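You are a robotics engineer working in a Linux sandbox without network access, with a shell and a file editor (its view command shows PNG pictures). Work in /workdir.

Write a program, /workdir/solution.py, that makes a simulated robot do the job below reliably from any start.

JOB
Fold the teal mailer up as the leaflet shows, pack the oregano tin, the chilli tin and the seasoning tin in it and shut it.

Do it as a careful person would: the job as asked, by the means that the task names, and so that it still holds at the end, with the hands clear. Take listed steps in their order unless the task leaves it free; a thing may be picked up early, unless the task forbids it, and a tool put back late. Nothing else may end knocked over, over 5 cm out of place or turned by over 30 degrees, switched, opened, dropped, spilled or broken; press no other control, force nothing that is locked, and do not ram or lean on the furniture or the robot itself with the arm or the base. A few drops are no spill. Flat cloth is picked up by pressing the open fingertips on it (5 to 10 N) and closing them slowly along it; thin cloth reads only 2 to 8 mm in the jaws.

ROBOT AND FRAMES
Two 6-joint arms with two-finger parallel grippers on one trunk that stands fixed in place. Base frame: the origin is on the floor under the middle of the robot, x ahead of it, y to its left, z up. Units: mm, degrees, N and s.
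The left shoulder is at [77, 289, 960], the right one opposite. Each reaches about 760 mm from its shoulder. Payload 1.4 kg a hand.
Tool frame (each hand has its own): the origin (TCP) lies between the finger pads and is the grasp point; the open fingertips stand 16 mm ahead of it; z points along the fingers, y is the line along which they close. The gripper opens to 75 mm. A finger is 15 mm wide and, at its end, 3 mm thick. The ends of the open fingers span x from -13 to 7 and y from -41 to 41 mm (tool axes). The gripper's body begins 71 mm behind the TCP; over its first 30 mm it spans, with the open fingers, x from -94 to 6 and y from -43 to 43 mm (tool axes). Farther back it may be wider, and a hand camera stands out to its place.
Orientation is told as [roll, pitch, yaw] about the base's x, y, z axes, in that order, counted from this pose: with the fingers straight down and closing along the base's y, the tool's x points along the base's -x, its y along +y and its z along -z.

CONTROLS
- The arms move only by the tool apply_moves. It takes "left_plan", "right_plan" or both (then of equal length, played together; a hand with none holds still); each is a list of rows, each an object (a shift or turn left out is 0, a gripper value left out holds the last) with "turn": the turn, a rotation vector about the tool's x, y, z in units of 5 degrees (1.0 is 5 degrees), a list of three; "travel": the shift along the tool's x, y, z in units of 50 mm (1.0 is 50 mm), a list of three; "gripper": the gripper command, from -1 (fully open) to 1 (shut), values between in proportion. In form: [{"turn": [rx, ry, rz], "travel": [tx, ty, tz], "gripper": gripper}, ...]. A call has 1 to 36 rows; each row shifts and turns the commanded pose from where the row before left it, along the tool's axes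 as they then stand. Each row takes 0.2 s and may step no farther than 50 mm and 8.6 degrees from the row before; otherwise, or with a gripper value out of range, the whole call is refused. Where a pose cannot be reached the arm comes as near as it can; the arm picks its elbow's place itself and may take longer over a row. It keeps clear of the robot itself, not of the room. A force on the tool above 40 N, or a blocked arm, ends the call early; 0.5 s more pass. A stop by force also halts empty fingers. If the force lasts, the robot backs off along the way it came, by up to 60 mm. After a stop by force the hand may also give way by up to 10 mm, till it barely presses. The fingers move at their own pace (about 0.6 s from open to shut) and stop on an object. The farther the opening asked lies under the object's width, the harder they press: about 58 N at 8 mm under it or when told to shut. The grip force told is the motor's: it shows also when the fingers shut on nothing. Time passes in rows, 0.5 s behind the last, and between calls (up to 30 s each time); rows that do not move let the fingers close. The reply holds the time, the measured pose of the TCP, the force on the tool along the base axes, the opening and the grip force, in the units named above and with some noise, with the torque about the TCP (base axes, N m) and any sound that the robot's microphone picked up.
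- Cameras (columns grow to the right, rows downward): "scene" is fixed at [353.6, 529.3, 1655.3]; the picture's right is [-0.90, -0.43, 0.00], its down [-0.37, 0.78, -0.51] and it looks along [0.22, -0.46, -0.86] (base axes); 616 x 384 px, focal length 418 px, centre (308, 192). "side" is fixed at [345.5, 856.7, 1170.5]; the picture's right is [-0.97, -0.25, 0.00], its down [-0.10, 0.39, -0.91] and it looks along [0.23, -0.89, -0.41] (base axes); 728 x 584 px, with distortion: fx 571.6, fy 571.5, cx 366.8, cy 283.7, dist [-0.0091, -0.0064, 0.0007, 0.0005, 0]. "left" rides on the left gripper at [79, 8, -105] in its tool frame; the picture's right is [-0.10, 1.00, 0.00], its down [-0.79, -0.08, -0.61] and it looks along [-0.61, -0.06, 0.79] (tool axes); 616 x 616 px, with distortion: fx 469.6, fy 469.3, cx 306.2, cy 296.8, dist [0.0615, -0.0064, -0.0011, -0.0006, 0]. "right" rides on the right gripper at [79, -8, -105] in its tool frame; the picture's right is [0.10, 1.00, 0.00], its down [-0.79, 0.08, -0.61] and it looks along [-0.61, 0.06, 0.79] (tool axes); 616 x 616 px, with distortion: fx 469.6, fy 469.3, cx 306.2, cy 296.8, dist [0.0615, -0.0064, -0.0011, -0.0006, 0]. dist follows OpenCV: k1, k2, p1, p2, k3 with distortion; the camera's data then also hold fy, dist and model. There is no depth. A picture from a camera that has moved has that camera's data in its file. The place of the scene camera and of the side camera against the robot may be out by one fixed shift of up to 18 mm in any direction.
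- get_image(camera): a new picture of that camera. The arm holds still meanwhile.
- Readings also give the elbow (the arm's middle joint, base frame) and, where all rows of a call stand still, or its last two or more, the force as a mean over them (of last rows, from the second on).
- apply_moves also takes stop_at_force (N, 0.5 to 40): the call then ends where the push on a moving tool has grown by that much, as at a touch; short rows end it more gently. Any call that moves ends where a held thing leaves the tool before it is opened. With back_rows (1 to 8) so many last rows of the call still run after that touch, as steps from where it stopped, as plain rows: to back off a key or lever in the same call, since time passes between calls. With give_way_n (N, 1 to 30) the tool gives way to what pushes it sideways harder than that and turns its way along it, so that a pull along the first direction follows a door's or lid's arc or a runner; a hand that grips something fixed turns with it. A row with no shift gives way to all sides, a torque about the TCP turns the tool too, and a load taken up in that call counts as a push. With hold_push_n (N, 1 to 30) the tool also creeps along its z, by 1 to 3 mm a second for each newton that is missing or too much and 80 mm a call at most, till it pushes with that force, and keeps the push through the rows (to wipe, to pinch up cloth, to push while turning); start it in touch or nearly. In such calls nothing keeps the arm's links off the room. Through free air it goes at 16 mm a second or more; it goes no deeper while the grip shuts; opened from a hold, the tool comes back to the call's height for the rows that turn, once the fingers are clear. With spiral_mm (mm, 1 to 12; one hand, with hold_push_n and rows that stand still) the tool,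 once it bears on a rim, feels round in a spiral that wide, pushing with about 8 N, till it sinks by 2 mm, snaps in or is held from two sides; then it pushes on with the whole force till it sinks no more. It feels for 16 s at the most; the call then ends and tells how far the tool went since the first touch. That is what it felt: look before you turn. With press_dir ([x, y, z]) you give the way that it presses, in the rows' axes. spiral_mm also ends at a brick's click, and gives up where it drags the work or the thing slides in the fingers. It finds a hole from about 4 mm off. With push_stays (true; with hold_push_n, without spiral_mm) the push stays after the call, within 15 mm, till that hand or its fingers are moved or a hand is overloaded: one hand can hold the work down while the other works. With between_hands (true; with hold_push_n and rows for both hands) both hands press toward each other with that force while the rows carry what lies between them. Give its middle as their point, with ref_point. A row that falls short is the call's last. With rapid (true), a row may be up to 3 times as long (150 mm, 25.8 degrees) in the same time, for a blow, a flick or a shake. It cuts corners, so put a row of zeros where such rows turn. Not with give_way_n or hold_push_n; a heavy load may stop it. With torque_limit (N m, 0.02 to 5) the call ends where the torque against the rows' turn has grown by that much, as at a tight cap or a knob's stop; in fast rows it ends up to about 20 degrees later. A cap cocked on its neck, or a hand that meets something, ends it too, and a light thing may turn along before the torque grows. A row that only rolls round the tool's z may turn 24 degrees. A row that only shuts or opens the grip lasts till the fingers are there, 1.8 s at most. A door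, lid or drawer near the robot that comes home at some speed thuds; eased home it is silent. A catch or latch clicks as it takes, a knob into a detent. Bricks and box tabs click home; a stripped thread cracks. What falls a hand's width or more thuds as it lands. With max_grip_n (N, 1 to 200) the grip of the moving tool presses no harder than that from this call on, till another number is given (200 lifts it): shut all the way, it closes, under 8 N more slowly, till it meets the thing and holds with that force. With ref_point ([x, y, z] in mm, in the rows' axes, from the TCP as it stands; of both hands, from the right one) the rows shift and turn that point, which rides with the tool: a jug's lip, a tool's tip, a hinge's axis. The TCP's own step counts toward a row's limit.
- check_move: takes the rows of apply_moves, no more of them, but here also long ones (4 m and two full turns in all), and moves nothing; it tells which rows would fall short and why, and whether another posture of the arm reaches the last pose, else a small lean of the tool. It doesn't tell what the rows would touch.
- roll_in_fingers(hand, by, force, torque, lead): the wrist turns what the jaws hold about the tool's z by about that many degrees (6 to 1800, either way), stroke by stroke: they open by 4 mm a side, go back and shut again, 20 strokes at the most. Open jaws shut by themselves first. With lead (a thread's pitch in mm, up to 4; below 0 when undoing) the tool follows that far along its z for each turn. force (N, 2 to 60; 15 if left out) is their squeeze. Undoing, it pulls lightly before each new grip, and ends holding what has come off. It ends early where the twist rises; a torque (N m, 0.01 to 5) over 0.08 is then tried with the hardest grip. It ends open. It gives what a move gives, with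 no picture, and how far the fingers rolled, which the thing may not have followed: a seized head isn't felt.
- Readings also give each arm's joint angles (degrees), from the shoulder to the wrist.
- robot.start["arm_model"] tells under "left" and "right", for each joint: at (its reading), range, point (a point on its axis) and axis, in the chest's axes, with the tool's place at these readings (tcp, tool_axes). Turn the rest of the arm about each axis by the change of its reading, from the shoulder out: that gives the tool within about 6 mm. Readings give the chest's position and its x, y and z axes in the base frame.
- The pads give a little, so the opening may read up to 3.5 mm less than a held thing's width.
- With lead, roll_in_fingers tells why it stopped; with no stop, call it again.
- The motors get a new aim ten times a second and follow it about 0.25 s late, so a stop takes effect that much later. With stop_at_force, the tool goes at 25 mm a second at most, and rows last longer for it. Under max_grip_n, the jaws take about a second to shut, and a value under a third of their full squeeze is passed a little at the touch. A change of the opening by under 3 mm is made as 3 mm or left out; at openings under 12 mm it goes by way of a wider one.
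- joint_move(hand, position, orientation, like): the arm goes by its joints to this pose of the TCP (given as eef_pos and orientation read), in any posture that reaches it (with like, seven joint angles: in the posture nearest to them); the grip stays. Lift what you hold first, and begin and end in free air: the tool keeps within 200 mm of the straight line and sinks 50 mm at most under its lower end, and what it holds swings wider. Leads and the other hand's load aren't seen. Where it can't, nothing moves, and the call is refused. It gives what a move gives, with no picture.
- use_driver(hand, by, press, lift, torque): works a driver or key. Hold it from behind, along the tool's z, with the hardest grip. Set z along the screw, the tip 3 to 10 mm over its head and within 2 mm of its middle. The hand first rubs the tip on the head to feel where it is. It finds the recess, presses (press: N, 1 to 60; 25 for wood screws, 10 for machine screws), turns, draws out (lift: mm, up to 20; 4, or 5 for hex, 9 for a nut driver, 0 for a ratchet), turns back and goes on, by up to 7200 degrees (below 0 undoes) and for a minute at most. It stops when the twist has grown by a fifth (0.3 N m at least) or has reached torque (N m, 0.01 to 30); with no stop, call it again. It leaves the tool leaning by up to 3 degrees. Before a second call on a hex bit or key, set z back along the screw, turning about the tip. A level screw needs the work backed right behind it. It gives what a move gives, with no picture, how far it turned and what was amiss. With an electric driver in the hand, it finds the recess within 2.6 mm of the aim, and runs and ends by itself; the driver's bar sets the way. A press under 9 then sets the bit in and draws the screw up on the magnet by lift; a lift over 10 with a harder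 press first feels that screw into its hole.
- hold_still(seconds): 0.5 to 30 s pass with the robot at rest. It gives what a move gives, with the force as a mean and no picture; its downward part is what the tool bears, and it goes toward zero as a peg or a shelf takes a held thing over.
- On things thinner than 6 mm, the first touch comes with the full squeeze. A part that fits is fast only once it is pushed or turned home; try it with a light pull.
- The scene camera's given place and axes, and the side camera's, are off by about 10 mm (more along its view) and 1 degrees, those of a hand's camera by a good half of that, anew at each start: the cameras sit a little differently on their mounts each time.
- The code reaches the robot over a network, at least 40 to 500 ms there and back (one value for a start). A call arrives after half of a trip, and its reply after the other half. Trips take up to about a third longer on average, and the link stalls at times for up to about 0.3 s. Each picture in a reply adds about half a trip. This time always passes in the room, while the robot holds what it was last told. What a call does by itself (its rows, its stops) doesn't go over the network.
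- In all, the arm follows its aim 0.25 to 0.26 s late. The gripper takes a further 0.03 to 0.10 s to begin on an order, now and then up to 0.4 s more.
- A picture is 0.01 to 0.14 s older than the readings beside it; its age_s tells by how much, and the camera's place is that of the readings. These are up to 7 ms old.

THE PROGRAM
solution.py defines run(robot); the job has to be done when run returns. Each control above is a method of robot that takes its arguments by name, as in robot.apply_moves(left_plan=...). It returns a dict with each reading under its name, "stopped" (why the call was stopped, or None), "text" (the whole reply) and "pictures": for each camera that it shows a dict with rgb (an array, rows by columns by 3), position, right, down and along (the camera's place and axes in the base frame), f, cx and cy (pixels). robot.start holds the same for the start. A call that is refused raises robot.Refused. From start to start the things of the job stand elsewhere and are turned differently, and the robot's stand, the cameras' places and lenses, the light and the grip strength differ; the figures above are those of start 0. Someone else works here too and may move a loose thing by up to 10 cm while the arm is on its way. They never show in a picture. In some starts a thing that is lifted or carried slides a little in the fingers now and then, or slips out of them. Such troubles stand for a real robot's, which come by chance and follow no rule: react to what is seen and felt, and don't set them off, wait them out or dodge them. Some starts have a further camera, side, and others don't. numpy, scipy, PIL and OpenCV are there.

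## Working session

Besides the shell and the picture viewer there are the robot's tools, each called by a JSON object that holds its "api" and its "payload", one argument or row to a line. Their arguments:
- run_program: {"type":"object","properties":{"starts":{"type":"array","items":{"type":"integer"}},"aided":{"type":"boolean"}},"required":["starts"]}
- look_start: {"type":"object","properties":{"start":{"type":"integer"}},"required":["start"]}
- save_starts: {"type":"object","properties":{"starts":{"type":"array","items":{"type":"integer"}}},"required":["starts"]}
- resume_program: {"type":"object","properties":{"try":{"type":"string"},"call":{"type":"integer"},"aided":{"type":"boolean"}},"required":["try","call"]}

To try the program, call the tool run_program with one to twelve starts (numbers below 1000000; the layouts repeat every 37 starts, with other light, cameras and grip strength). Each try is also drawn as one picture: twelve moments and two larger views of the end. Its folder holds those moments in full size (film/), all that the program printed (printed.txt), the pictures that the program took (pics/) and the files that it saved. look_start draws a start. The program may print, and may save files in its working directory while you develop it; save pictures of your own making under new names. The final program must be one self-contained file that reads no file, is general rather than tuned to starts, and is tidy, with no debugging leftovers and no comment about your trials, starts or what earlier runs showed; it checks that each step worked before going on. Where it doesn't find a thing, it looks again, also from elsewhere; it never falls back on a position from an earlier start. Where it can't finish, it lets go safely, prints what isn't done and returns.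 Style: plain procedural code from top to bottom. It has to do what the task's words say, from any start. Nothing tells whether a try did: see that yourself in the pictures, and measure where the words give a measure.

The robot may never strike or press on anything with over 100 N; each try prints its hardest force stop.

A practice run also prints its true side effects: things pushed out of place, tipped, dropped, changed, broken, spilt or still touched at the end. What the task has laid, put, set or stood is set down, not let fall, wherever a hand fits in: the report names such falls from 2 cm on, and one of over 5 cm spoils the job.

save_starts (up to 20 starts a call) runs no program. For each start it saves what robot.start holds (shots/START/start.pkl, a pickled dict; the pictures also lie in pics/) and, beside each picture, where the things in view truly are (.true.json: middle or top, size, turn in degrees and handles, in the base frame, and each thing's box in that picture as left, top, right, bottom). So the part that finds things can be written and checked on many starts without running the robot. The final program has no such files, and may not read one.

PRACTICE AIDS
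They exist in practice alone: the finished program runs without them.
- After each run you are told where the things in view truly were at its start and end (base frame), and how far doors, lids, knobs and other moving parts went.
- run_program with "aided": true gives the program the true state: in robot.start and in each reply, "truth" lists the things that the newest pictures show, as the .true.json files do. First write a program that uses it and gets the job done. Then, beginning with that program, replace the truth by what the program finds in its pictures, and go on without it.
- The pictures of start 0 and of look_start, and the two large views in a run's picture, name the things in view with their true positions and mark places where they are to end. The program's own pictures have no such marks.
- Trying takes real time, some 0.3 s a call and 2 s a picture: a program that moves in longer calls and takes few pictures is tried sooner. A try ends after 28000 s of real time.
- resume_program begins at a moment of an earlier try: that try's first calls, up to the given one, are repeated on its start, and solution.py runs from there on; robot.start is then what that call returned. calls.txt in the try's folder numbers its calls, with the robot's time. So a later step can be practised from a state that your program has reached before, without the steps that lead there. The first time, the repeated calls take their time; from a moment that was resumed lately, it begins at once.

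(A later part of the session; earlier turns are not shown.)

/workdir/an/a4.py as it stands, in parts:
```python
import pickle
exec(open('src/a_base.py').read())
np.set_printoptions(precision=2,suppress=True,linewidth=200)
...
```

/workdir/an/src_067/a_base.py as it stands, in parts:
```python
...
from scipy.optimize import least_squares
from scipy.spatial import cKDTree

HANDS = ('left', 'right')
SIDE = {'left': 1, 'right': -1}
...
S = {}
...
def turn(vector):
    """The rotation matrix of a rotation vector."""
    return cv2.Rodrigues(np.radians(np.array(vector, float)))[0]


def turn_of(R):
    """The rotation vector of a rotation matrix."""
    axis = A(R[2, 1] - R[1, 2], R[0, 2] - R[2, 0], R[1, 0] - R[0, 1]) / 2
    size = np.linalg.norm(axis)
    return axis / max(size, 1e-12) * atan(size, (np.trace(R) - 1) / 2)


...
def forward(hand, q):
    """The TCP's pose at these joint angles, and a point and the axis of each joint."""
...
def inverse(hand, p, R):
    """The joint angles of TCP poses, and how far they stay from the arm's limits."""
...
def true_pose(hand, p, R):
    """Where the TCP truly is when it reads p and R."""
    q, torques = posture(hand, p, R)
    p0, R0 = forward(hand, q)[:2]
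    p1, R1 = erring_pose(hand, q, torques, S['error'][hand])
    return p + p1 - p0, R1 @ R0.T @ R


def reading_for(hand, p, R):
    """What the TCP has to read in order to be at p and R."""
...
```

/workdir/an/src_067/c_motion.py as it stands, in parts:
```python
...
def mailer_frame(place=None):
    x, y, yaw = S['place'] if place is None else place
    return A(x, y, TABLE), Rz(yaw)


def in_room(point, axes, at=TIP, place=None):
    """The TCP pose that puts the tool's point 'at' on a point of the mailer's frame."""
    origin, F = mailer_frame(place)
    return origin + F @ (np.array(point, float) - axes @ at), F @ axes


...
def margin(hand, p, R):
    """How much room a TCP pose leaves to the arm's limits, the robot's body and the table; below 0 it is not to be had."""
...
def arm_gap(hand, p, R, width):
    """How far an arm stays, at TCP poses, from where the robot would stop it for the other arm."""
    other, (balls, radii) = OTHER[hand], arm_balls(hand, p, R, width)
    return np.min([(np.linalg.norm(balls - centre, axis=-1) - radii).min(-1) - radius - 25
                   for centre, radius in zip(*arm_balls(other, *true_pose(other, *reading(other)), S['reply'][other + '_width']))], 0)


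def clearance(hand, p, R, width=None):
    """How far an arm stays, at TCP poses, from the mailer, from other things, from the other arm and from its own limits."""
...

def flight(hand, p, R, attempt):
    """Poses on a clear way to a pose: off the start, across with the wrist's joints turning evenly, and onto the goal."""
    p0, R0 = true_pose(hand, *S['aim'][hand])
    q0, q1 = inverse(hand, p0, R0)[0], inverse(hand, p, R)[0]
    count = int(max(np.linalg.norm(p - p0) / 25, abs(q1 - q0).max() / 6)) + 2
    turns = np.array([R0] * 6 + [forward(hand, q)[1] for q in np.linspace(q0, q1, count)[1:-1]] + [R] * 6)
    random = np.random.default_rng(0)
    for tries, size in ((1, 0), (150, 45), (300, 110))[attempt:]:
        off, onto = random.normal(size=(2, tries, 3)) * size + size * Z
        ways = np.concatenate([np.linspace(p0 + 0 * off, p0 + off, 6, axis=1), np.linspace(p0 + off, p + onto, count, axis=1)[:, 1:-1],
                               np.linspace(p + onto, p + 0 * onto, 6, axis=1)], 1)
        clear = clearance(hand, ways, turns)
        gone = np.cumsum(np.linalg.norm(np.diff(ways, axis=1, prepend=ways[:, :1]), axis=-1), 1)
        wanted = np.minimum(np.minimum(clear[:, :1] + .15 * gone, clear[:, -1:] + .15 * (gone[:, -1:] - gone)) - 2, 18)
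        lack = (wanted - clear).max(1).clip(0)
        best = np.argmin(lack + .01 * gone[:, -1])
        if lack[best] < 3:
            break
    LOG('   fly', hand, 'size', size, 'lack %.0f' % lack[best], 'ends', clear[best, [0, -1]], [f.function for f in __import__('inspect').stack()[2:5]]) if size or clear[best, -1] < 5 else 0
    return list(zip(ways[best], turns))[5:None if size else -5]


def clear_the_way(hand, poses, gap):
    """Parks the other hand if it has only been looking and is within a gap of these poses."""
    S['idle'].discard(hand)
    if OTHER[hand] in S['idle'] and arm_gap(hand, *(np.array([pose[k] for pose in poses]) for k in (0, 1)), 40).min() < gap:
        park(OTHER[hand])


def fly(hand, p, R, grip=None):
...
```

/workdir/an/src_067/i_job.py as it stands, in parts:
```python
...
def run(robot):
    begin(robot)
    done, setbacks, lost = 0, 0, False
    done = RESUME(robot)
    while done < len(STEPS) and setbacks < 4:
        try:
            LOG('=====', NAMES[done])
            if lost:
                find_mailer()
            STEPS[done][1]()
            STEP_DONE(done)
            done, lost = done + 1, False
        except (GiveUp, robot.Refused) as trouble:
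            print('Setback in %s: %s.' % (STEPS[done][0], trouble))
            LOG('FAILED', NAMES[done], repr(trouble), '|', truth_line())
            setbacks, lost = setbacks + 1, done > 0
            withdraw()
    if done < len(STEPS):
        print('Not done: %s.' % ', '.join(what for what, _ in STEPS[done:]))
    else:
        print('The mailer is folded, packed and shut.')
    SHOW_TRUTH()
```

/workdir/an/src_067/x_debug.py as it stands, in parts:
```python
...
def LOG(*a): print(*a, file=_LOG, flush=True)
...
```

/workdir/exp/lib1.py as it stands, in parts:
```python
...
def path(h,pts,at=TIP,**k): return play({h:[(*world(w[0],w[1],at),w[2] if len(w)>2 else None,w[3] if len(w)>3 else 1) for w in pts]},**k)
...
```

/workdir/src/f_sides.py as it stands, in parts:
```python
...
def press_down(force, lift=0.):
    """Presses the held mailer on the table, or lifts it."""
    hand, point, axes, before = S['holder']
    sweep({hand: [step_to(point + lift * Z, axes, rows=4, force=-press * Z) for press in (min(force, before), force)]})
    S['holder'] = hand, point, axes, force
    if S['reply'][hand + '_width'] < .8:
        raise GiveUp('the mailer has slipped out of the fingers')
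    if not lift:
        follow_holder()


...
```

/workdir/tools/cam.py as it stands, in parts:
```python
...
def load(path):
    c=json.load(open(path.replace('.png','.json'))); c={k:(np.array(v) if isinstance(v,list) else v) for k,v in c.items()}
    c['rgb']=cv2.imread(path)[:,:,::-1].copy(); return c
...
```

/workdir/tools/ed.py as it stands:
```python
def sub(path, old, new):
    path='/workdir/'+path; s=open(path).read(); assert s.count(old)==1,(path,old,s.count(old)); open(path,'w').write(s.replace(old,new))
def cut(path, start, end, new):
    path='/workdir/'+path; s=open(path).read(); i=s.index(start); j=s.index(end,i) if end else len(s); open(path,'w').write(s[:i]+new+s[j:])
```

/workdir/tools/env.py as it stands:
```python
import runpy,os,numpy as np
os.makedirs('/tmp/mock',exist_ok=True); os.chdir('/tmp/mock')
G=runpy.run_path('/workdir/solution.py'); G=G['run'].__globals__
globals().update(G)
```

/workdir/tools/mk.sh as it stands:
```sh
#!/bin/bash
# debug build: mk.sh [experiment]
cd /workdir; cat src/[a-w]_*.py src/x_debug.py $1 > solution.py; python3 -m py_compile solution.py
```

```bash
cd /workdir; tools/mk.sh; cat > tools/flights.py <<'E'
"""collects hard flights from the logs into an/flights.pkl"""
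exec(open('/workdir/tools/env.py').read())
import pickle,glob,os,re,copy
from scipy.spatial.transform import Rotation as Rot
cases=[]
for d in sorted(glob.glob('/workdir/runs/06[567]_*')):
    L=open(d+'/log.txt').read().split('\n'); sts=glob.glob(d+'/state_*.pkl')
    if not sts: continue
    base=pickle.load(open(max(sts,key=os.path.getmtime),'rb')); tr={}; f=open(d+'/trace.pkl','rb')
    try:
        while True: k,s=pickle.load(f); tr[k]=s
    except EOFError: pass
    cnt=0
    for i,l in enumerate(L):
        if l.startswith('   fly') and 'size 110' in l and i>40:
            hand=l.split()[1]; ns=[]
            for x in L[i+1:i+3]:
                m=re.match(r'#(\d+) t',x)
                if m and (' L[' in x)+(' R[' in x)==1 and (not ns or int(m[1])==ns[-1]+1): ns.append(int(m[1]))
                else: break
            if not ns or ns[-1] not in tr: continue
            st={k:v for k,v in base.items() if k not in('holder','rest')}; st.update(tr[ns[0]-1]); S.clear(); S.update(st)
            poses=dict(S['aim'])
            if 'holder' in S: h,point,axes,force=S['holder']; poses[h]=reading_for(h,*in_room(point,axes))
            r={}
            for h,(p,R) in poses.items(): r[h+'_eef_pos']=p.tolist(); r[h+'_orientation']=Rot.from_matrix(R@np.diag([-1.,1,-1])).as_euler('xyz',degrees=True).tolist(); r[h+'_width']=0
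            st['reply']=r; cnt+=1
            if cnt<7: cases.append((d[14:],ns[0],l.strip(),hand,true_pose(hand,*tr[ns[-1]]['aim'][hand]),st))
pickle.dump(cases,open('/workdir/an/flights.pkl','wb')); print(len(cases))
E
python3 tools/flights.py; cat > /tmp/f1.py <<'E'
exec(open('/workdir/tools/env.py').read())
import pickle
cases=pickle.load(open('/workdir/an/flights.pkl','rb'))
G['LOG']=print
for run_,n,l,hand,(p,R),st in cases:
    if (run_,n) in (('067_start57',115),) or (run_=='067_start63' and 'lack 1' in l):
        S.clear(); S.update(st); print(run_,n,l,S['place'])
        way=flight(hand,p,R,0); o,F=mailer_frame()
        for pp,RR in [true_pose(hand,*S['aim'][hand])]+way[::2]+way[-1:]:
            print(pp,F.T@(pp-o),inverse(hand,pp,RR)[0],'clear %.0f gap %.0f marg %.0f'%(clearance(hand,pp,RR),arm_gap(hand,pp,RR,0),2.5*margin(hand,pp,RR)))
E
python3 /tmp/f1.py
```

```text
69
067_start57 115 fly left size 110 lack 16 ends [32.9 56.8] ['hover', 'raise_back_wall', 'run'] [394.7 179.9  -9.6]
   fly left size 110 lack 16 ends [32.9 56.8] []
[383.2 370.7 981.7] [-43.1 186.2 241.7] [-35.1  18.7  95.6  75.2  55.3  67. ] clear 33 gap 204 marg 33
[ 332.6  196.5 1064.7] [-63.9   6.  324.7] [ -5.4 -12.3 109.5  71.3  55.9 103.2] clear 39 gap 89 marg 39
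[ 337.2  223.3 1042.4] [-63.9  33.2 302.4] [-12.7  -6.9 110.9  70.4  52.5  84. ] clear 44 gap 91 marg 44
[ 341.8  250.  1020. ] [-63.8  60.3 280. ] [-18.7  -0.4 110.5  69.8  50.1  66. ] clear 46 gap 99 marg 46
[346.4 276.8 997.7] [-63.7  87.5 257.7] [-23.5   6.9 108.7  69.7  48.3  49. ] clear 46 gap 115 marg 46
[351.  303.6 975.4] [-63.6 114.6 235.4] [-27.5  14.5 105.6  70.2  46.8  32.9] clear 45 gap 135 marg 45
[355.6 330.3 953. ] [-63.5 141.8 213. ] [-30.9  22.2 101.2  71.6  45.6  17.4] clear 42 gap 159 marg 42
[360.2 357.1 930.7] [-63.5 168.9 190.7] [-33.8  29.9  95.8  73.8  44.6   2.6] clear 29 gap 181 marg 37
[364.8 383.9 908.4] [-63.4 196.1 168.4] [-36.5  37.6  89.3  76.8  43.8 -11.9] clear 4 gap 199 marg 30
[369.4 410.6 886.1] [-63.3 223.3 146.1] [-38.9  45.3  81.8  80.8  43.1 -26.1] clear 3 gap 220 marg 20
[374.  437.4 863.7] [-63.2 250.4 123.7] [-41.2  53.2  73.   85.7  42.5 -40.1] clear 8 gap 245 marg 8
[367.1 425.  824.3] [-68.  237.1  84.3] [-40.6  54.4  80.5  76.3  42.1 -39.3] clear 31 gap 231 marg 31
[360.2 412.7 784.9] [-72.7 223.8  44.9] [-39.9  57.   86.   67.5  41.8 -38.4] clear 48 gap 211 marg 53
[356.7 406.5 765.2] [-75.1 217.1  25.2] [-39.5  58.7  88.2  63.3  41.6 -37.9] clear 57 gap 203 marg 64
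067_start63 120 fly left size 110 lack 14 ends [33.3 34.9] ['hover', 'raise_back_wall', 'run'] [392.4 201.   -3.8]
   fly left size 110 lack 14 ends [33.3 34.9] []
[347.5 385.8 981.1] [-57.1 181.4 241.1] [-40.8  14.1 101.3  73.4  54.9  48.8] clear 33 gap 204 marg 33
[256.8 529.3 930.7] [-157.2  318.5  190.7] [-66.7  34.9  84.3  85.   62.4  19.5] clear 4 gap 340 marg 4
[275.4 516.9 916.3] [-137.9  307.4  176.3] [-62.7  37.6  84.2  83.3  59.9  12.9] clear 8 gap 321 marg 8
[294.  504.5 902. ] [-118.5  296.2  162. ] [-58.8  40.5  83.7  81.7  57.2   6.2] clear 12 gap 303 marg 12
[312.5 492.1 887.7] [-99.2 285.1 147.7] [-55.   43.4  82.8  80.2  54.2  -0.6] clear 16 gap 287 marg 16
[331.1 479.7 873.3] [-79.8 274.  133.3] [-51.4  46.4  81.5  78.8  51.1  -7.5] clear 19 gap 272 marg 19
[349.7 467.3 859. ] [-60.4 262.9 119. ] [-48.   49.4  79.9  77.3  47.8 -14.4] clear 23 gap 258 marg 23
[368.3 454.9 844.7] [-41.1 251.7 104.7] [-44.8  52.4  78.2  75.8  44.5 -21.2] clear 26 gap 246 marg 26
[386.8 442.5 830.3] [-21.7 240.6  90.3] [-41.8  55.2  76.4  74.1  41.1 -28. ] clear 22 gap 235 marg 31
[383.3 433.6 811.6] [-24.6 231.4  71.6] [-41.3  55.9  80.1  70.1  39.7 -32.5] clear 26 gap 221 marg 41
[357.6 428.1 788.4] [-49.9 224.3  48.4] [-43.1  55.4  88.   64.7  40.6 -35.1] clear 43 gap 210 marg 54
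[332.  422.6 765.2] [-75.1 217.1  25.2] [-45.2  55.9  94.6  59.7  41.6 -37.9] clear 35 gap 203 marg 35
[332.  422.6 765.2] [-75.1 217.1  25.2] [-45.2  55.9  94.6  59.7  41.6 -37.9] clear 35 gap 203 marg 35
067_start63 139 fly left size 110 lack 15 ends [39.2 34.2] ['survey', 'inspect', 'raise_back_wall'] [392.4 201.   -3.8]
   fly left size 110 lack 15 ends [39.2 34.2] []
[359.9 382.3 789.8] [-44.5 178.7  49.8] [-29.3  53.7  85.1  70.1  53.4 -42.9] clear 39 gap 165 marg 39
[362.7 432.8 796.5] [-45.1 229.2  56.5] [-35.   59.9  71.3  81.1  56.3 -48.8] clear 6 gap 216 marg 12
[354.4 435.8 849.8] [-53.6 231.8 109.8] [-30.   49.4  73.2  84.   69.5 -43.4] clear 4 gap 229 marg 4
[346.1 438.9 903.2] [-62.1 234.3 163.2] [-25.5  37.6  77.   84.2  81.3 -38.5] clear 3 gap 229 marg 3
[337.8 442.  956.6] [-70.6 236.8 216.6] [-21.8  25.   81.4  82.6  91.2 -34.9] clear 8 gap 221 marg 8
[ 329.5  445.  1009.9] [-79.1 239.3 269.9] [-19.4  12.1  85.1  79.6  98.2 -33. ] clear 16 gap 230 marg 16
[ 321.2  448.1 1063.3] [-87.6 241.8 323.3] [-18.9  -0.2  87.3  75.5 101.1 -33. ] clear 26 gap 257 marg 26
[ 321.   362.7 1026. ] [-82.  156.5 286. ] [ -1.3  -4.1  99.4  71.4 105.8 -15.6] clear 36 gap 167 marg 36
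[320.8 277.3 988.7] [-76.5  71.3 248.7] [ 16.5  -0.7 104.4  68.6 109.    2.8] clear 35 gap 83 marg 35
[320.8 234.6 970. ] [-73.7  28.7 230. ] [ 24.5   3.4 104.3  67.3 109.9  11.3] clear 34 gap 45 marg 34
```

```bash
cd /workdir; cat > /tmp/e.py <<'E'
exec(open('/workdir/tools/ed.py').read())
f='src/c_motion.py'
cut(f,"def flight(","def clear_the_way",'''def flight(hand, p, R, attempt):
    """Poses on a clear way to a pose: off the start, across with the wrist's joints turning evenly, and onto the goal.

    Both corners of the way are shifted and tilted at random, ever closer round the best so far, until it is clear.
    """
    p0, R0 = true_pose(hand, *S['aim'][hand])
    q0, q1 = inverse(hand, p0, R0)[0], inverse(hand, p, R)[0]
    across = np.r_[[0] * 6, np.linspace(0, 1, int(max(np.linalg.norm(p - p0) / 25, abs(q1 - q0).max() / 6)) + 3), [1] * 6][:, None]
    aside = np.minimum(np.minimum(np.arange(len(across)), np.arange(len(across))[::-1]) / 6, 1)[:, None]
    even = np.array([forward(hand, q)[1] for q in q0 + across * (q1 - q0)])
    random, corners, best = np.random.default_rng(0), np.zeros((1, 2, 6)), 0
    for tries, size, rise in ((1, 0, 0), (150, 45, 45), (300, 100, 50), *((150, size, 0) for size in (60, 45, 30, 20, 12)))[attempt:]:
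        shifts = random.normal(size=(tries, 2, 6)) * size * (1, 1, 1, .12, .12, .12) + (0, 0, rise, 0, 0, 0)
        corners = corners[best] + shifts * (np.arange(tries) + rise > 0)[:, None, None]
        detours = aside * np.c_[1 - across, across] @ corners
        ways = p0 + across * (p - p0) + detours[..., :3]
        turns = Rotation.from_rotvec(detours[..., 3:].reshape(-1, 3), degrees=True).as_matrix().reshape(tries, -1, 3, 3) @ even
        clear = clearance(hand, ways, turns)
        gone = np.cumsum(np.linalg.norm(np.diff(ways, axis=1, prepend=ways[:, :1]), axis=-1), 1)
        wanted = np.minimum(np.minimum(clear[:, :1] + .15 * gone, clear[:, -1:] + .15 * (gone[:, -1:] - gone)) - 2, 18)
        lack = (wanted - clear).max(1).clip(0)
        best = np.argmin(lack + .01 * gone[:, -1])
        if lack[best] < 3:
            break
    LOG('   fly', hand, 'size', size, 'lack %.0f' % lack[best], 'ends', clear[best, [0, -1]], [f.function for f in __import__('inspect').stack()[2:5]]) if size or clear[best, -1] < 5 else 0
    return list(zip(ways[best], turns[best]))[6:-6] + [(p, R)] * (size > 0)


''')
sub('src/a_base.py',"from scipy.spatial import cKDTree\n","from scipy.spatial import cKDTree\nfrom scipy.spatial.transform import Rotation\n")
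E
python3 /tmp/e.py; tools/mk.sh; cat > /tmp/f2.py <<'E'
exec(open('/workdir/tools/env.py').read())
import pickle,time
cases=pickle.load(open('/workdir/an/flights.pkl','rb'))
out=[]
G['LOG']=lambda *a: out.append(' '.join(map(str,a[2:7])))
for run_,n,l,hand,(p,R),st in cases:
    S.clear(); S.update(st); out.clear(); t=time.time()
    if len(S['room'])!=2: continue
    way=flight(hand,p,R,0); t=time.time()-t
    P=[true_pose(hand,*S['aim'][hand])]+way; dense=[(a[0]+s*(b[0]-a[0]),a[1]@turn(s*turn_of(a[1].T@b[1]))) for a,b in zip(P,P[1:]) for s in np.linspace(0,1,int(np.linalg.norm(b[0]-a[0])/6)+2)]
    c=clearance(hand,np.array([d[0] for d in dense]),np.array([d[1] for d in dense]))
    print(run_,n,' '.join(l.split()[4:6]),l.split("['")[1][:6],'->',*out,'min %.0f len %.0f t%.1f'%(c.min(),sum(np.linalg.norm(b[0]-a[0]) for a,b in zip(P,P[1:])),t))
E
OMP_NUM_THREADS=1 python3 /tmp/f2.py
```

```text
065_start18 150 lack 13 survey -> size 60 lack 0 ends [ 8.9 29.5] min 9 len 441 t1.1
065_start18 154 lack 10 hover' -> size 60 lack 0 ends [38.9  5.5] min 5 len 655 t4.7
065_start18 173 lack 12 survey -> size 45 lack 0 ends [35.9 19.8] min 17 len 477 t3.6
065_start21 131 lack 10 hover' -> size 100 lack 0 ends [37.8 10. ] min 10 len 461 t1.3
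065_start21 150 lack 20 survey -> size 60 lack 0 ends [21.  39.1] min 19 len 384 t3.0
065_start21 202 lack 10 survey -> size 0 lack 0 ends [1.7 1.1] min 1 len 20 t0.0
065_start21 774 lack 0 hover' -> size 0 lack 0 ends [1.6 2.4] min 0 len 17 t0.0
065_start21 808 lack 0 hover' -> size 0 lack 1 ends [0.2 1.2] min 0 len 61 t0.0
065_start22 146 lack 0 survey -> size 45 lack 0 ends [26.3 53.7] min 25 len 346 t0.7
065_start22 430 lack 0 hover' -> size 100 lack 0 ends [ 2.6 24.3] min 3 len 605 t1.6
065_start24 126 lack 0 survey -> size 45 lack 2 ends [62.6 34.8] min 15 len 333 t0.7
065_start24 171 lack 14 survey -> size 100 lack 0 ends [ 7.9 16.9] min 8 len 520 t4.6
065_start24 427 lack 0 hover' -> size 100 lack 0 ends [ 3.  23.6] min 3 len 527 t1.7
065_start24 703 lack 0 hover' -> size 0 lack 0 ends [4.5 0.4] min 0 len 24 t0.0
065_start24 718 lack 0 hover' -> size 0 lack 0 ends [0.  0.2] min 0 len 9 t0.0
065_start24 733 lack 0 hover' -> size 0 lack 0 ends [ 0.2 -0.2] min -0 len 7 t0.0
065_start26 111 lack 13 survey -> size 60 lack 0 ends [ 9.9 31.7] min 10 len 431 t1.0
065_start26 115 lack 18 hover' -> size 60 lack 0 ends [32.2 35.9] min 25 len 468 t2.0
065_start26 134 lack 20 survey -> size 60 lack 0 ends [30.  38.1] min 18 len 486 t3.0
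065_start26 143 lack 13 survey -> size 60 lack 0 ends [ 9.7 36.9] min 10 len 430 t1.1
065_start26 147 lack 12 hover' -> size 45 lack 0 ends [34.2 35.9] min 29 len 438 t6.1
065_start26 166 lack 20 survey -> size 60 lack 0 ends [29.6 38.3] min 19 len 486 t3.1
065_start27 142 lack 3 survey -> size 100 lack 0 ends [43.  32.7] min 11 len 656 t2.2
065_start28 113 lack 5 hover' -> size 45 lack 0 ends [30.2 35.9] min 23 len 288 t0.4
065_start28 132 lack 8 survey -> size 45 lack 0 ends [32.4 36.4] min 24 len 372 t0.9
065_start29 171 lack 0 hover' -> min 46 len 17 t0.0
065_start29 180 lack 7 survey -> size 100 lack 0 ends [14.1 38. ] min 12 len 461 t1.0
065_start29 184 lack 13 hover' -> size 45 lack 0 ends [35.3 28.3] min 19 len 397 t0.5
065_start29 203 lack 12 survey -> size 60 lack 0 ends [11.4 43.4] min 11 len 480 t3.0
065_start29 253 lack 1 survey -> size 0 lack 0 ends [1.7 1.1] min 1 len 30 t0.0
065_start30 133 lack 0 survey -> size 45 lack 0 ends [36.3 39.7] min 19 len 344 t0.7
065_start4 123 lack 0 survey -> size 45 lack 0 ends [24.2 45.6] min 24 len 346 t0.7
066_start1 118 lack 11 survey -> size 100 lack 2 ends [16.7 25.7] min 16 len 586 t2.3
066_start1 126 lack 0 hover' -> min 9 len 24 t0.0
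066_start10 111 lack 2 survey -> size 60 lack 0 ends [10.8 44. ] min 11 len 381 t1.2
066_start10 115 lack 15 hover' -> size 100 lack 0 ends [33.7 20. ] min 20 len 535 t1.5
066_start10 134 lack 11 survey -> size 60 lack 0 ends [29.2 28. ] min 18 len 411 t2.9
066_start10 183 lack 10 survey -> size 0 lack 2 ends [1.  0.7] min 1 len 54 t0.0
066_start23 185 lack 0 hover' -> size 0 lack 0 ends [1.2 1.7] min 1 len 6 t0.0
066_start23 195 lack 0 hover' -> size 0 lack 0 ends [1.2 1.4] min 1 len 7 t0.0
066_start23 205 lack 0 hover' -> size 0 lack 0 ends [0.2 1.3] min 0 len 6 t0.0
066_start23 215 lack 0 hover' -> size 0 lack 0 ends [2.  1.7] min 2 len 8 t0.0
066_start31 123 lack 10 hover' -> size 60 lack 3 ends [31.9 -2. ] min -2 len 412 t1.9
066_start31 432 lack 7 hover' -> size 60 lack 0 ends [29. 24.] min 24 len 321 t2.2
066_start31 442 lack 6 survey -> size 100 lack 0 ends [25.  34.1] min 24 len 321 t1.3
066_start32 134 lack 2 survey -> size 100 lack 0 ends [44.2 29.6] min 21 len 570 t2.5
066_start35 99 lack 7 hover' -> size 45 lack 0 ends [35.  54.9] min 24 len 287 t0.6
066_start35 118 lack 1 survey -> size 60 lack 0 ends [30.  56.5] min 17 len 469 t2.4
066_start35 163 lack 1 survey -> size 100 lack 0 ends [-1.6 11.5] min -2 len 549 t4.1
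066_start7 97 lack 0 push', -> min 4 len 70 t0.0
067_start1 120 lack 5 survey -> size 100 lack 0 ends [33. 33.] min 19 len 575 t2.3
067_start23 143 lack 9 survey -> size 45 lack 2 ends [12.5 31.5] min 11 len 227 t0.2
067_start23 166 lack 7 survey -> size 60 lack 0 ends [25.6 43.2] min 24 len 425 t2.8
067_start33 131 lack 0 survey -> size 60 lack 0 ends [49.5 33.7] min 24 len 501 t2.3
067_start33 428 lack 0 hover' -> size 100 lack 0 ends [11.9 18.3] min 12 len 542 t1.6
067_start34 174 lack 0 hover' -> size 45 lack 0 ends [39.8  8.2] min 8 len 372 t0.4
067_start34 238 lack 0 survey -> size 60 lack 0 ends [-7.1 11.9] min -7 len 599 t5.8
067_start37 431 lack 0 hover' -> size 100 lack 0 ends [31.4 28.6] min 19 len 513 t1.9
067_start39 103 lack 10 hover' -> size 100 lack 0 ends [35.  37.9] min 29 len 590 t1.5
067_start39 122 lack 8 survey -> size 45 lack 0 ends [49.8 39.8] min 18 len 345 t0.7
067_start50 152 lack 0 survey -> size 45 lack 0 ends [44.  35.4] min 22 len 349 t0.7
067_start57 115 lack 16 hover' -> size 60 lack 0 ends [32.9 56.8] min 21 len 320 t2.3
067_start57 134 lack 11 survey -> size 60 lack 0 ends [36.2 30.8] min 18 len 508 t2.4
067_start57 147 lack 18 hover' -> size 60 lack 0 ends [32.6 58. ] min 23 len 319 t2.3
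067_start57 166 lack 11 survey -> size 60 lack 0 ends [35.5 31. ] min 18 len 507 t2.5
067_start57 179 lack 19 hover' -> size 60 lack 0 ends [32.6 58. ] min 24 len 320 t2.3
067_start57 198 lack 12 survey -> size 60 lack 0 ends [34.9 31.4] min 18 len 507 t2.4
067_start63 120 lack 14 hover' -> size 100 lack 0 ends [33.3 34.9] min 25 len 460 t1.3
067_start63 139 lack 15 survey -> size 60 lack 0 ends [39.2 34.2] min 24 len 497 t2.8
```

```bash
cd /workdir; cat src/g_tins.py
```

```text
# ---------------------------------------------------------------- the tins

BERTHS = dict(zip(TINS, (A(-46, 16), A(46, 16), A(0, -14))))
PAD = A(-2, 0, 7)
SLANT = 31


def spot_tin(view, name, near, reach):
    """Notes where a view shows a tin; tells whether it does."""
    spot, score = match_tin(view, name, A(*near), reach)
    LOG('#%d tin' % DBG['n'], name, spot, '%.2f' % score, 'true', DBG['T'].get(name, {}).get('centre'))
    if score > .24:
        S['tins'][name] = spot
    return score > .24


def search_tin(name):
    """Looks for a tin where it was last seen, in the box and then all over the right half of the table."""
    for sight in (A(.1, 0, -1), A(.6, .2, -1)):
        for spot in [S['tins'].get(name, A(430, -220)), A(600, -180), A(450, -40), S['place'][:2], A(360, -280), A(560, -330)]:
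            survey('right', A(*spot, TABLE), sight, 380., None)
            if spot_tin(snap('right'), name, spot, 240):
                return
    raise GiveUp('the %s is not to be found' % name)


def tin_grasp(name):
    """The best way to take a tin by its sides: the point for the pads, the tool's axes, its slant and the room that it has."""
    spot = S['tins'][name]
    point = A(*spot, TABLE + 13 + 4 * (room_at(spot) < 5))
    around, slant = (a.reshape(-1, 1) for a in np.meshgrid(np.arange(0, 360, 6), (10, 17, 24, SLANT, 35, 39, 42)))
    camera = X * cos(around) + Y * sin(around)
    R = tool_axes(-Z * cos(slant) - camera * sin(slant), camera)
    p = point - R @ PAD
    score = np.minimum(np.minimum(inverse('right', p, R)[1], margin('right', p + 45 * (Z - R[..., 2]), R)), 12)
    score = np.minimum(score, clearance('right', p + 30 * Z, R, 62) + 5)
    for other in set(S['tins']) - {name}:
        for side in (-33, 33):
            score = np.minimum(score, np.linalg.norm(spot + side * R[:, :2, 1] - S['tins'][other], axis=1) - 20)
    best = np.argmax(score - .12 * abs(slant[:, 0] - SLANT) + .5 * camera @ unit(shoulder('right') - point))
    LOG('grasp', name, point, around[best], slant[best], '%.1f' % score[best])
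    return point, R[best], slant[best, 0], score[best]


def settle(hand, p, R):
    """Goes to a pose, and makes up for what the joints' friction leaves over; gives the pose that was aimed at."""
    aim = p
    for _ in range(3):
        move({hand: [(aim, R, None, 2)]}, step=15.)
        miss = p - true_pose(hand, *reading(hand))[0]
        if np.linalg.norm(miss) < 2:
            break
        aim = aim + np.clip(.8 * miss, -6, 6)
    return aim


def draw_tin(name):
    """Draws a tin toward the right shoulder with the fingertips on its top, the hand stretched out on its side."""
    top = A(*S['tins'][name], TABLE + 22)
    out = unit((top - shoulder('right')) * (1, 1, 0))
    R = max((tool_axes(lean(out, 54), side * np.cross(Z, out)) for side in (1, -1)), key=lambda R: clearance('right', top + 10 * Z - R @ TIP, R))
    pose = lambda drawn, height, press: bearing('right', top - drawn * out + height * Z - R @ TIP, R, -press * (Z + .5 * out * (drawn > 0)))
    fly('right', *pose(0, 45, 0), SHUT)
    move({'right': [(*pose(*stage), SHUT, 5) for stage in ((0, 4, 0), (0, 0, 5), (32, 0, 5), (32, 6, 0), (32, 60, 0))]})
    search_tin(name)


def take_tin(name):
    """Takes a tin once two looks on the way agree on its place; gives the hand's slant, or None if it holds nothing."""
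    point, R, slant, room = tin_grasp(name)
    if room < 2 and np.linalg.norm(point - shoulder('right')) > 650:
        return draw_tin(name)
    for back in (45, 20):
        (fly if back > 20 else lambda hand, *pose: move({hand: [pose]}))('right', point - R @ PAD + back * (Z - R[:, 2]), R, opening(64))
        if not spot_tin(snap('right'), name, point[:2], 150):
            search_tin(name)
            return None
        if np.linalg.norm(S['tins'][name] - point[:2]) > 12:
            return None
        point[:2] = S['tins'][name]
    aim = settle('right', point - R @ PAD + 20 * Z, R)
    S['taken'] = aim - 20 * Z, R
    move({'right': [(*S['taken'], None, 3)]})
    move({'right': [(*S['taken'], SHUT, 7)]}, max_grip_n=30)
    move({'right': [(aim + 25 * Z, R, None if holds_tin() else opening(64), 4)]})
    return slant if holds_tin() else None


def holds_tin():
    return 38 < S['reply']['right_width'] < 51 and S['reply']['right_grasp_force'] > 5


def packing_step(name, height, slant=SLANT):
    """The held tin over its berth, with the hand leaning away from the lid."""
    return step_to((*BERTHS[name], height), tool_axes(lean(Y, slant), -Y), at=PAD)


def look_in(name):
    """Looks down into the box at a tin's berth; gives the view."""
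    return inspect('right', A(*BERTHS[name], 20), A(-.15, .3, -.95), {'lid': 5.}, slack=(8., 3.), above=False)


def put_tin(name, slant):
    """Sets the held tin down on the floor of the box; it is let go only when it has got there."""
    for _ in range(4):
        own = np.clip(slant, SLANT - 4, SLANT + 3)
        tilt, w = abs(slant - own), packing_step(name, 105, own)
        hover('right', w['point'], w['axes'], None, PAD)
        if not holds_tin():
            return
        p, R = in_room((*BERTHS[name], 7 + 23.5 * sin(tilt) + 9 * cos(tilt)), w['axes'], PAD)
        aim = settle('right', p + 24 * Z, R) - 24 * Z
        above = lambda: true_pose('right', *reading('right'))[0][2] - p[2]
        if above() < 34:
            move({'right': [(*bearing('right', aim, R, -2 * Z), None, 5)]})
        LOG('   above %.1f' % above())
        if above() < 9:
            move({'right': [(aim, R, opening(57), 5)]})
        sweep({'right': [w]})
        if not holds_tin():
            return
        look_in(name)
    raise GiveUp('the %s does not go into the box' % name)


def packed(name, slack):
    """Whether a tin lies near enough to its berth."""
    return np.linalg.norm(S['tins'][name] - placed(S['place'], BERTHS[name][None])[0]) < slack


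def pack():
    """Packs the three tins, one after the other."""
    park('left')
    if 'holder' in S:
        make_way('right', [[packing_step(name, height) for name in TINS for height in (16, 105)]], {'left': gripping_path('left', 'side')})
        drop_wall()
    look_lid('right', {})
    for name in TINS:
        if name not in S['tins']:
            search_tin(name)
        for attempt in range(9):
            if packed(name, 8 + attempt):
                break
            slant = take_tin(name)
            if slant is not None:
                put_tin(name, slant)
                if not spot_tin(look_in(name), name, S['place'][:2], 150):
                    search_tin(name)
        else:
            raise GiveUp('the %s cannot be packed' % name)
    move({'right': [(*true_pose('right', *S['aim']['right']), None)]}, max_grip_n=200)
```

```bash
cd /workdir; cat src/h_lid.py
```

```text
# ---------------------------------------------------------------- the lid

def wing_step(hand, depth, front, width, force=(0, 0, 0)):
    """Open fingers astride a wing's crease: the front fingertip so far in from the crease and so far in front of the lid."""
    s, tilt = -SIDE[hand], panel_poses(S['angles'])['lid'][0]
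    axes = tool_axes(tilt @ A(-s * sin(66), -cos(66), 0), s * X)
    return step_to(on('lid', {}, (87 - depth) * s, 180, CARD / 2 + front), axes, opening(width), 2, tilt @ (A(-s, 0, 1) * force),
                   fingertip(axes, width - 2, tilt[:, 2]) - 5 * X)


def fold_wing(hand, end):
    """Squeezes a bent wing far in and holds it there, so that it springs back to about square."""
    name, rest = 'wing ' + hand[0].upper(), S['angles']['wing ' + hand[0].upper()]

    def plans():
        path = [wing_step(hand, -36 * cos(angle) - 2, 36 * sin(angle), 60, (.5 + (angle - rest) / 22) * A(sin(angle), 0, cos(angle))) for angle in np.linspace(rest, 95, 4)]
        path += [wing_step(hand, depth, 36, width, (force, 0, 0)) for depth, width, force in ((10, 60, 2.7), (19, 58, 3), (27, 54, 3.3), (34, 46, 3.5), (40, 41, 4), (46, 40, 4.5))]
        way_out = [wing_step(hand, depth, width - 10, width) for depth, width in ((30, 44), (24, 60), (16, 72), (-5, 72), (-60, 72))]
        return [wing_step(hand, -100, 30, 60), wing_step(hand, -36 * cos(rest) - 22, 36 * sin(rest), 60)], path, way_out

    way_in, path, way_out = plans()
    make_way(hand, [way_in + path + way_out])
    press_down(12)
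    hover(hand, way_in[0]['point'], way_in[0]['axes'], way_in[0]['grip'], way_in[0]['at'])
    braced(hand, way_in)
    swing(hand, path, 10)
    for angle in (end - 10, end, end):
        tip = tip_now(hand, path[-1]['at'], 4 * SIDE[hand] * X)[0]
        depth = np.clip(87 + SIDE[hand] * (tip - given(tip))[0], 15, 50)
        front = min(depth * sin(angle) / -cos(angle) - 1.45 / cos(angle), 53.5 * sin(angle) + 1.3)
        braced(hand, [{**wing_step(hand, depth, front, front + 1, (4, 0, 0)), 'rows': 3}])
        LOG('   depth %.1f front %.1f' % (depth, front))
    call('hold_still', seconds=6)
    braced(hand, way_out)
    S['angles'][name] = 88


def flap_path(hand, name, stages, slant, grip, out=0., load=0.):
    """The way of the fingers that hold a wing or the tuck flap; a stage is the lid's slope and the flap's angle."""
    s, path = -SIDE[hand], []
    for slope, angle in stages:
        angles = {**lid_at(slope), name: angle}
        axes = panel_poses({**S['angles'], **angles})[name][0] @ tool_axes(A(-s * sin(slant), -cos(slant), 0), s * X)
        point = on(name, angles, *((38 * s, 258) if name == 'tuck' else (108 * s, 184)), CARD / 2) - out * axes[:, 2]
        path.append(step_to(point, axes, grip, 2, -load * min(angle / 30, 1) * inward('lid', angles)))
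    return path


def crease_flap(hand, name):
    """Takes a wing or the tuck flap between the fingers and bends it, and leaves the lid about upright."""
    start = S['angles']['back'] + S['angles']['lid'] - 90, S['angles'].get(name, 0)
    bent, drawn, rest = ((-36, 100), (9, 54), (-3, 52)) if name == 'tuck' else ((min(start[0], -12), 100), (-10, 54), (-10, 54))

    def plans(slant):
        way = lambda stages, grip, **more: flap_path(hand, name, stages, slant, grip, **more)
        return (way([start], opening(50), out=55) + way([start], opening(50)),
                way([start, start, *np.linspace(start, bent, 10)], SHUT, load=2 * (name == 'tuck')),
                way([*np.linspace(bent, drawn, 5), drawn, rest], SHUT) + way([rest, rest], opening(40)) + way([rest], None, out=55))

    slants = (28, 44) if name == 'tuck' else (45, 60)
    way_in, path, way_out = plans(slants[make_way(hand, [sum(plans(slant), []) for slant in slants])])
    press_down(12)
    hover(hand, way_in[0]['point'], way_in[0]['axes'], way_in[0]['grip'])
    braced(hand, way_in + path)
    call('hold_still', seconds=3)
    braced(hand, way_out)
    S['angles'].update({**lid_at(rest[0]), name: rest[1]})


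def lid_at(slope):
    """The lid's crease when the lid is so far forward of upright."""
    return {'lid': slope + 90 - S['angles']['back']}


def look_lid(hand, free, guesses=({},)):
    """Looks at the box and its lid from above and the hand's own side."""
    guesses = [{**guess, 'lid': S['angles']['lid'] + more} for guess in guesses for more in (-10, 10, 0)]
    inspect(hand, A(0, 30, 90), A(.5 * SIDE[hand], .45, -.75), {'back': 2., 'lid': 8., **free}, guesses)


def square_wing(hand):
    """Bends the wing at the hand's own end until it stands square to the lid."""
    name, end = 'wing ' + hand[0].upper(), 150
    look_lid(hand, {name: 4.})
    for _ in range(6):
        if S['angles'][name] < 35:
            crease_flap(hand, name)
        else:
            fold_wing(hand, end)
            end += 3
        look_lid(hand, {name: 8.}, [{name: angle} for angle in (0, 50, 70, 90)])
        if S['angles'][name] > 84:
            return
    raise GiveUp('the %s wing does not stay in' % hand)


def bend_tuck():
    take_hold('right', 'side', ('left', 'side'))
    for _ in range(3):
        crease_flap('left', 'tuck')
        look_lid('left', {'tuck': 8., 'wing L': 3.}, [{'tuck': angle} for angle in (0, 30, 55)])
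        if S['angles']['tuck'] > 42:
            return
    raise GiveUp('the tuck flap does not bend')


def astride(rake):
    """The left hand's axes with its fingers astride the lid's front edge."""
    return Rx(rake) @ tool_axes(lean(X, 20), -X)


def closing_path(stages):
    """The way of the open fingers that bring the lid down, one on the tuck flap and one, but for a gap, on the lid."""
    path = []
    for slope, tuck, gap in stages:
        rake, angles = max(slope + tuck / 2 - 90, -slope / 2), {**lid_at(slope), 'tuck': tuck}
        width = min((38 * sin(tuck) + 2 - 2 * cos(tuck)) / cos(slope - rake) + gap, 73)
        across = max(tuck - 50, 6) / 13
        along = (np.interp(slope, (-10, 15, 60), (40, 100, 150)) - across * (38 + 114 * cos(tuck))) / (114 * sin(tuck))
        force = panel_poses({**S['angles'], **angles})['tuck'][0] @ (0, along, across) if gap > 0 else A(0, 1, -2.6)
        path.append(step_to(on('tuck', angles, 15, 274, -.5), astride(rake), opening(width), 3, force, fingertip(astride(rake), width - 2, -Y) + 5 * X))
    return path


def pressing_path(slope, rake, width, spot):
    """The way of the rear finger, at a spot of the lid, while the front finger swings clear and the lid is pressed home."""
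    stages = [(slope, angle, width, 3) for angle in np.linspace(rake, 8, 5)[1:]] + [(slope, 8, wide, 3) for wide in np.linspace(width, 68, 4)[1:]]
    stages += [(angle, 8, 68, force) for angle, force in zip(np.linspace(slope, 92, 6)[1:], (4, 6, 8, 10, 13))]
    return [step_to(on('lid', lid_at(angle), *spot), astride(rake), opening(width), 2, -force * Z, fingertip(astride(rake), width - 2, Y) + 5 * X)
            for angle, rake, width, force in stages]


def lid_slope():
    return S['angles']['back'] + S['angles']['lid'] - 90


def see_lid(stages, above):
    """Reads the lid's slope and the tuck flap's angle from the right, where the hand is out of the left arm's way."""
    inspect('right', A(0, -10, 80), A(-.72, .36, -.6), {'lid': 8., 'tuck': 7.}, [{**lid_at(slope), 'tuck': tuck} for slope, tuck in stages], ASTRAY, 395., above)
    park('right')


def fork_lid(top):
    """Bends the tuck flap in and takes it and the lid, at a slope, between the fingers; gives the aim's last shift.

    With the lid steep the table takes the push; with the lid half down the right hand has to press on a side wall meanwhile.
    """
    slope, tuck = lid_slope(), S['angles']['tuck']
    path = closing_path([(slope + (top - slope) * share, tuck + (112 - tuck) * bent, gap) for share, bent, gap in
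                         ((0, .02, 30), (.25, .08, 30), (.5, .16, 30), (.75, .27, 28), (.9, .42, 24), (1, .58, 20), (1, .74, 15), (1, .88, 10), (1, 1, 7), (1, 1, 7))])
    if top > 24:
        hold('right', step_to((92, -35, 64), tool_axes(lean(Y - X, 50), -X - Y)), 8)
    hover('left', path[0]['point'] + 25 * Z, path[0]['axes'], path[0]['grip'], path[0]['at'])
    shift = swing('left', closing_path([(top + 4, 115, 0)]), 3.5, swing('left', path, 10))
    if top > 24:
        let_go(40)
    S['angles'].update(**lid_at(top), tuck=115)
    return shift


def tuck_in():
    """Brings the lid down till the tuck flap is inside the box; gives the way on from there, or the way to let go if it is not."""
    top, place = max(lid_slope() + 2, 20), S['place']
    shift, path = fork_lid(top), closing_path(np.linspace((top + 4, 115, 0), (70, 118, 0), 8))
    see_lid([(top + more, tuck) for more in (-8, 8, 0) for tuck in (62, 115)], False)
    if S['angles']['tuck'] < 77 or apart(S['place'], place) > 30:
        return [{**path[0], 'grip': OPEN}]
    S['place'], w = place, path[-1]
    swing('left', path[1:] + [w], 3.5, shift)
    if tip_now('left', w['at'])[0][2] > w['point'][2] + 14:
        return [{**w, 'grip': OPEN}]
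    S['angles'].update(**lid_at(69), tuck=112)
    width, (turned, shift) = 37.5 * (1 - w['grip']), panel_poses(S['angles'])['lid']
    spot = (tip_now('left', fingertip(w['axes'], width - 2, Y) + 5 * X, w['force'])[0] - shift) @ turned
    return pressing_path(69, turn_of(w['axes'] @ astride(0).T)[0], width, (*spot[:2], -.5))


def shut_lid():
    """Brings the lid down with its wings and tuck flap inside the walls, and presses it home."""
    start = closing_path([(lid_slope(), S['angles']['tuck'], 30)])[0]
    way_down = closing_path([(15, 70, 28), (20, 112, 7), (50, 117, 0), (70, 118, 0)]) + pressing_path(69, 39, 40, (15, 200))
    if 'holder' in S:
        make_way('left', [[{**start, 'point': start['point'] + 25 * Z}] + way_down])
        drop_wall()
    park('right')
    for _ in range(3):
        look_lid('left', {'tuck': 5., 'wing L': 3., 'wing R': 3.})
        if lid_slope() < 66:
            path = tuck_in()
            save_state('n'); path = SPOIL(path)
        else:
            path = pressing_path(lid_slope(), 8, 68, (15, 200, -.5))[6:]
            hover('left', path[0]['point'] + 25 * Z, path[0]['axes'], path[0]['grip'], path[0]['at'])
        for w in path:
            sweep({'left': [w]})
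        if len(path) > 1:
            call('hold_still', seconds=12)
        sweep({'left': [{**path[-1], 'force': np.zeros(3), 'point': path[-1]['point'] + height * Z, 'rows': 5} for height in (6, 100)]})
        park('left')
        see_lid(((15, 60), (30, 65), (45, 68), (72, 100), (82, 94), (90, 90)), True)
        if lid_slope() > 82:
            return
    raise GiveUp('the lid does not shut')
```

```bash
cd /workdir; cat > /tmp/e.py <<'E'
exec(open('/workdir/tools/ed.py').read())
sub('src/f_sides.py',"    if S['reply'][hand + '_width'] < .8:\n        raise","    if force and S['reply'][hand + '_width'] < .8:\n        raise")
sub('src/i_job.py',"except (GiveUp, robot.Refused) as trouble:","except (GiveUp, robot.Refused, ValueError, cv2.error) as trouble:")
E
python3 /tmp/e.py; tools/mk.sh; python3 -c "
import numpy as np; print(np.linalg.LinAlgError.__mro__)"; (time OMP_NUM_THREADS=1 timeout 560 python3 tools/plan.py 20 3) 2>&1 | cut -c1-200 | tail -50
```

```text
(<class 'numpy.linalg.LinAlgError'>, <class 'ValueError'>, <class 'Exception'>, <class 'BaseException'>, <class 'object'>)
grasp seasoning tin [485. -97. 757.] [204] [31] 12.0
= wingR
make_way right 1 [410.  75. -88.] 14.0 way 14.0 [0. 0.] crease_flap
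make_way right 0 [410.  75. -88.] 14.0 way 14.0 [0. 0.] fold_wing
= wingL
make_way right 0 [410.  75. -88.] 14.0 way 14.0 [0. 0.] grip_wall
make_way left 0 [410.  75. -81.] 14.0 way 14.0 [0. 0.] crease_flap
make_way left 0 [410.  75. -81.] 9.1 way 14.0 [0. 0.] fold_wing
= tuck
make_way left 1 [410.  75. -67.] 14.0 way 14.0 [0. 0.] crease_flap
= shut
make_way left 0 [410.  75. -67.] 10.1 way 14.0 [0. 0.] shut_lid
calls 314
#### 3 edge 137 start [410. 150.  -4.]
= back
= front
= sideR
make_way left 0 [440. 150.   3.] 14.0 way 14.0 [0. 0.] take_hold
make_way right 1 [425. 165. -74.] 14.0 way 14.0 [ 0. 40.] fold_ear
make_way right 1 [425. 165. -95.] 14.0 way 14.0 [0. 0.] fold_ear
make_way right 0 [365. 180. -95.] 13.3 way 14.0 [0. 0.] lift_side
make_way right 0 [365. 180. -95.] 13.9 way 14.0 [0. 0.] right_back_wall
make_way right 0 [365. 180. -95.] 13.9 way 14.0 [0. 0.] roll_side
= sideL
make_way right 0 [425. 180. -95.] 14.0 way 14.0 [0. 0.] grip_wall
make_way left 0 [425. 180. -95.] 14.0 way 14.0 [0. 0.] fold_ear
make_way left 0 [425. 180. -88.] 13.8 way 14.0 [0. 0.] fold_ear
make_way left 0 [440. 180. -74.] 14.0 way 14.0 [0. 0.] lift_side
make_way left 0 [440. 180. -74.] 14.0 way 14.0 [0. 0.] roll_side
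= pack
make_way right 0 [425.  75. -74.] 14.0 way 14.0 [0. 0.] pack
grasp oregano tin [ 435. -172.  757.] [198] [31] 12.0
grasp chilli tin [ 506. -138.  757.] [198] [31] 12.0
grasp seasoning tin [ 576. -105.  757.] [198] [31] 12.0
= wingR
make_way right 1 [410.  75. -88.] 14.0 way 14.0 [0. 0.] crease_flap
make_way right 0 [410.  75. -88.] 14.0 way 14.0 [0. 0.] fold_wing
= wingL
make_way right 0 [410.  75. -88.] 14.0 way 14.0 [0. 0.] grip_wall
make_way left 0 [410.  75. -81.] 14.0 way 14.0 [0. 0.] crease_flap
make_way left 0 [410.  75. -81.] 9.1 way 14.0 [0. 0.] fold_wing
= tuck
make_way left 1 [410.  75. -67.] 14.0 way 14.0 [0. 0.] crease_flap
= shut
make_way left 0 [410.  75. -67.] 10.1 way 14.0 [0. 0.] shut_lid
calls 313

real	1m16.084s
user	2m20.522s
sys	0m7.466s
```

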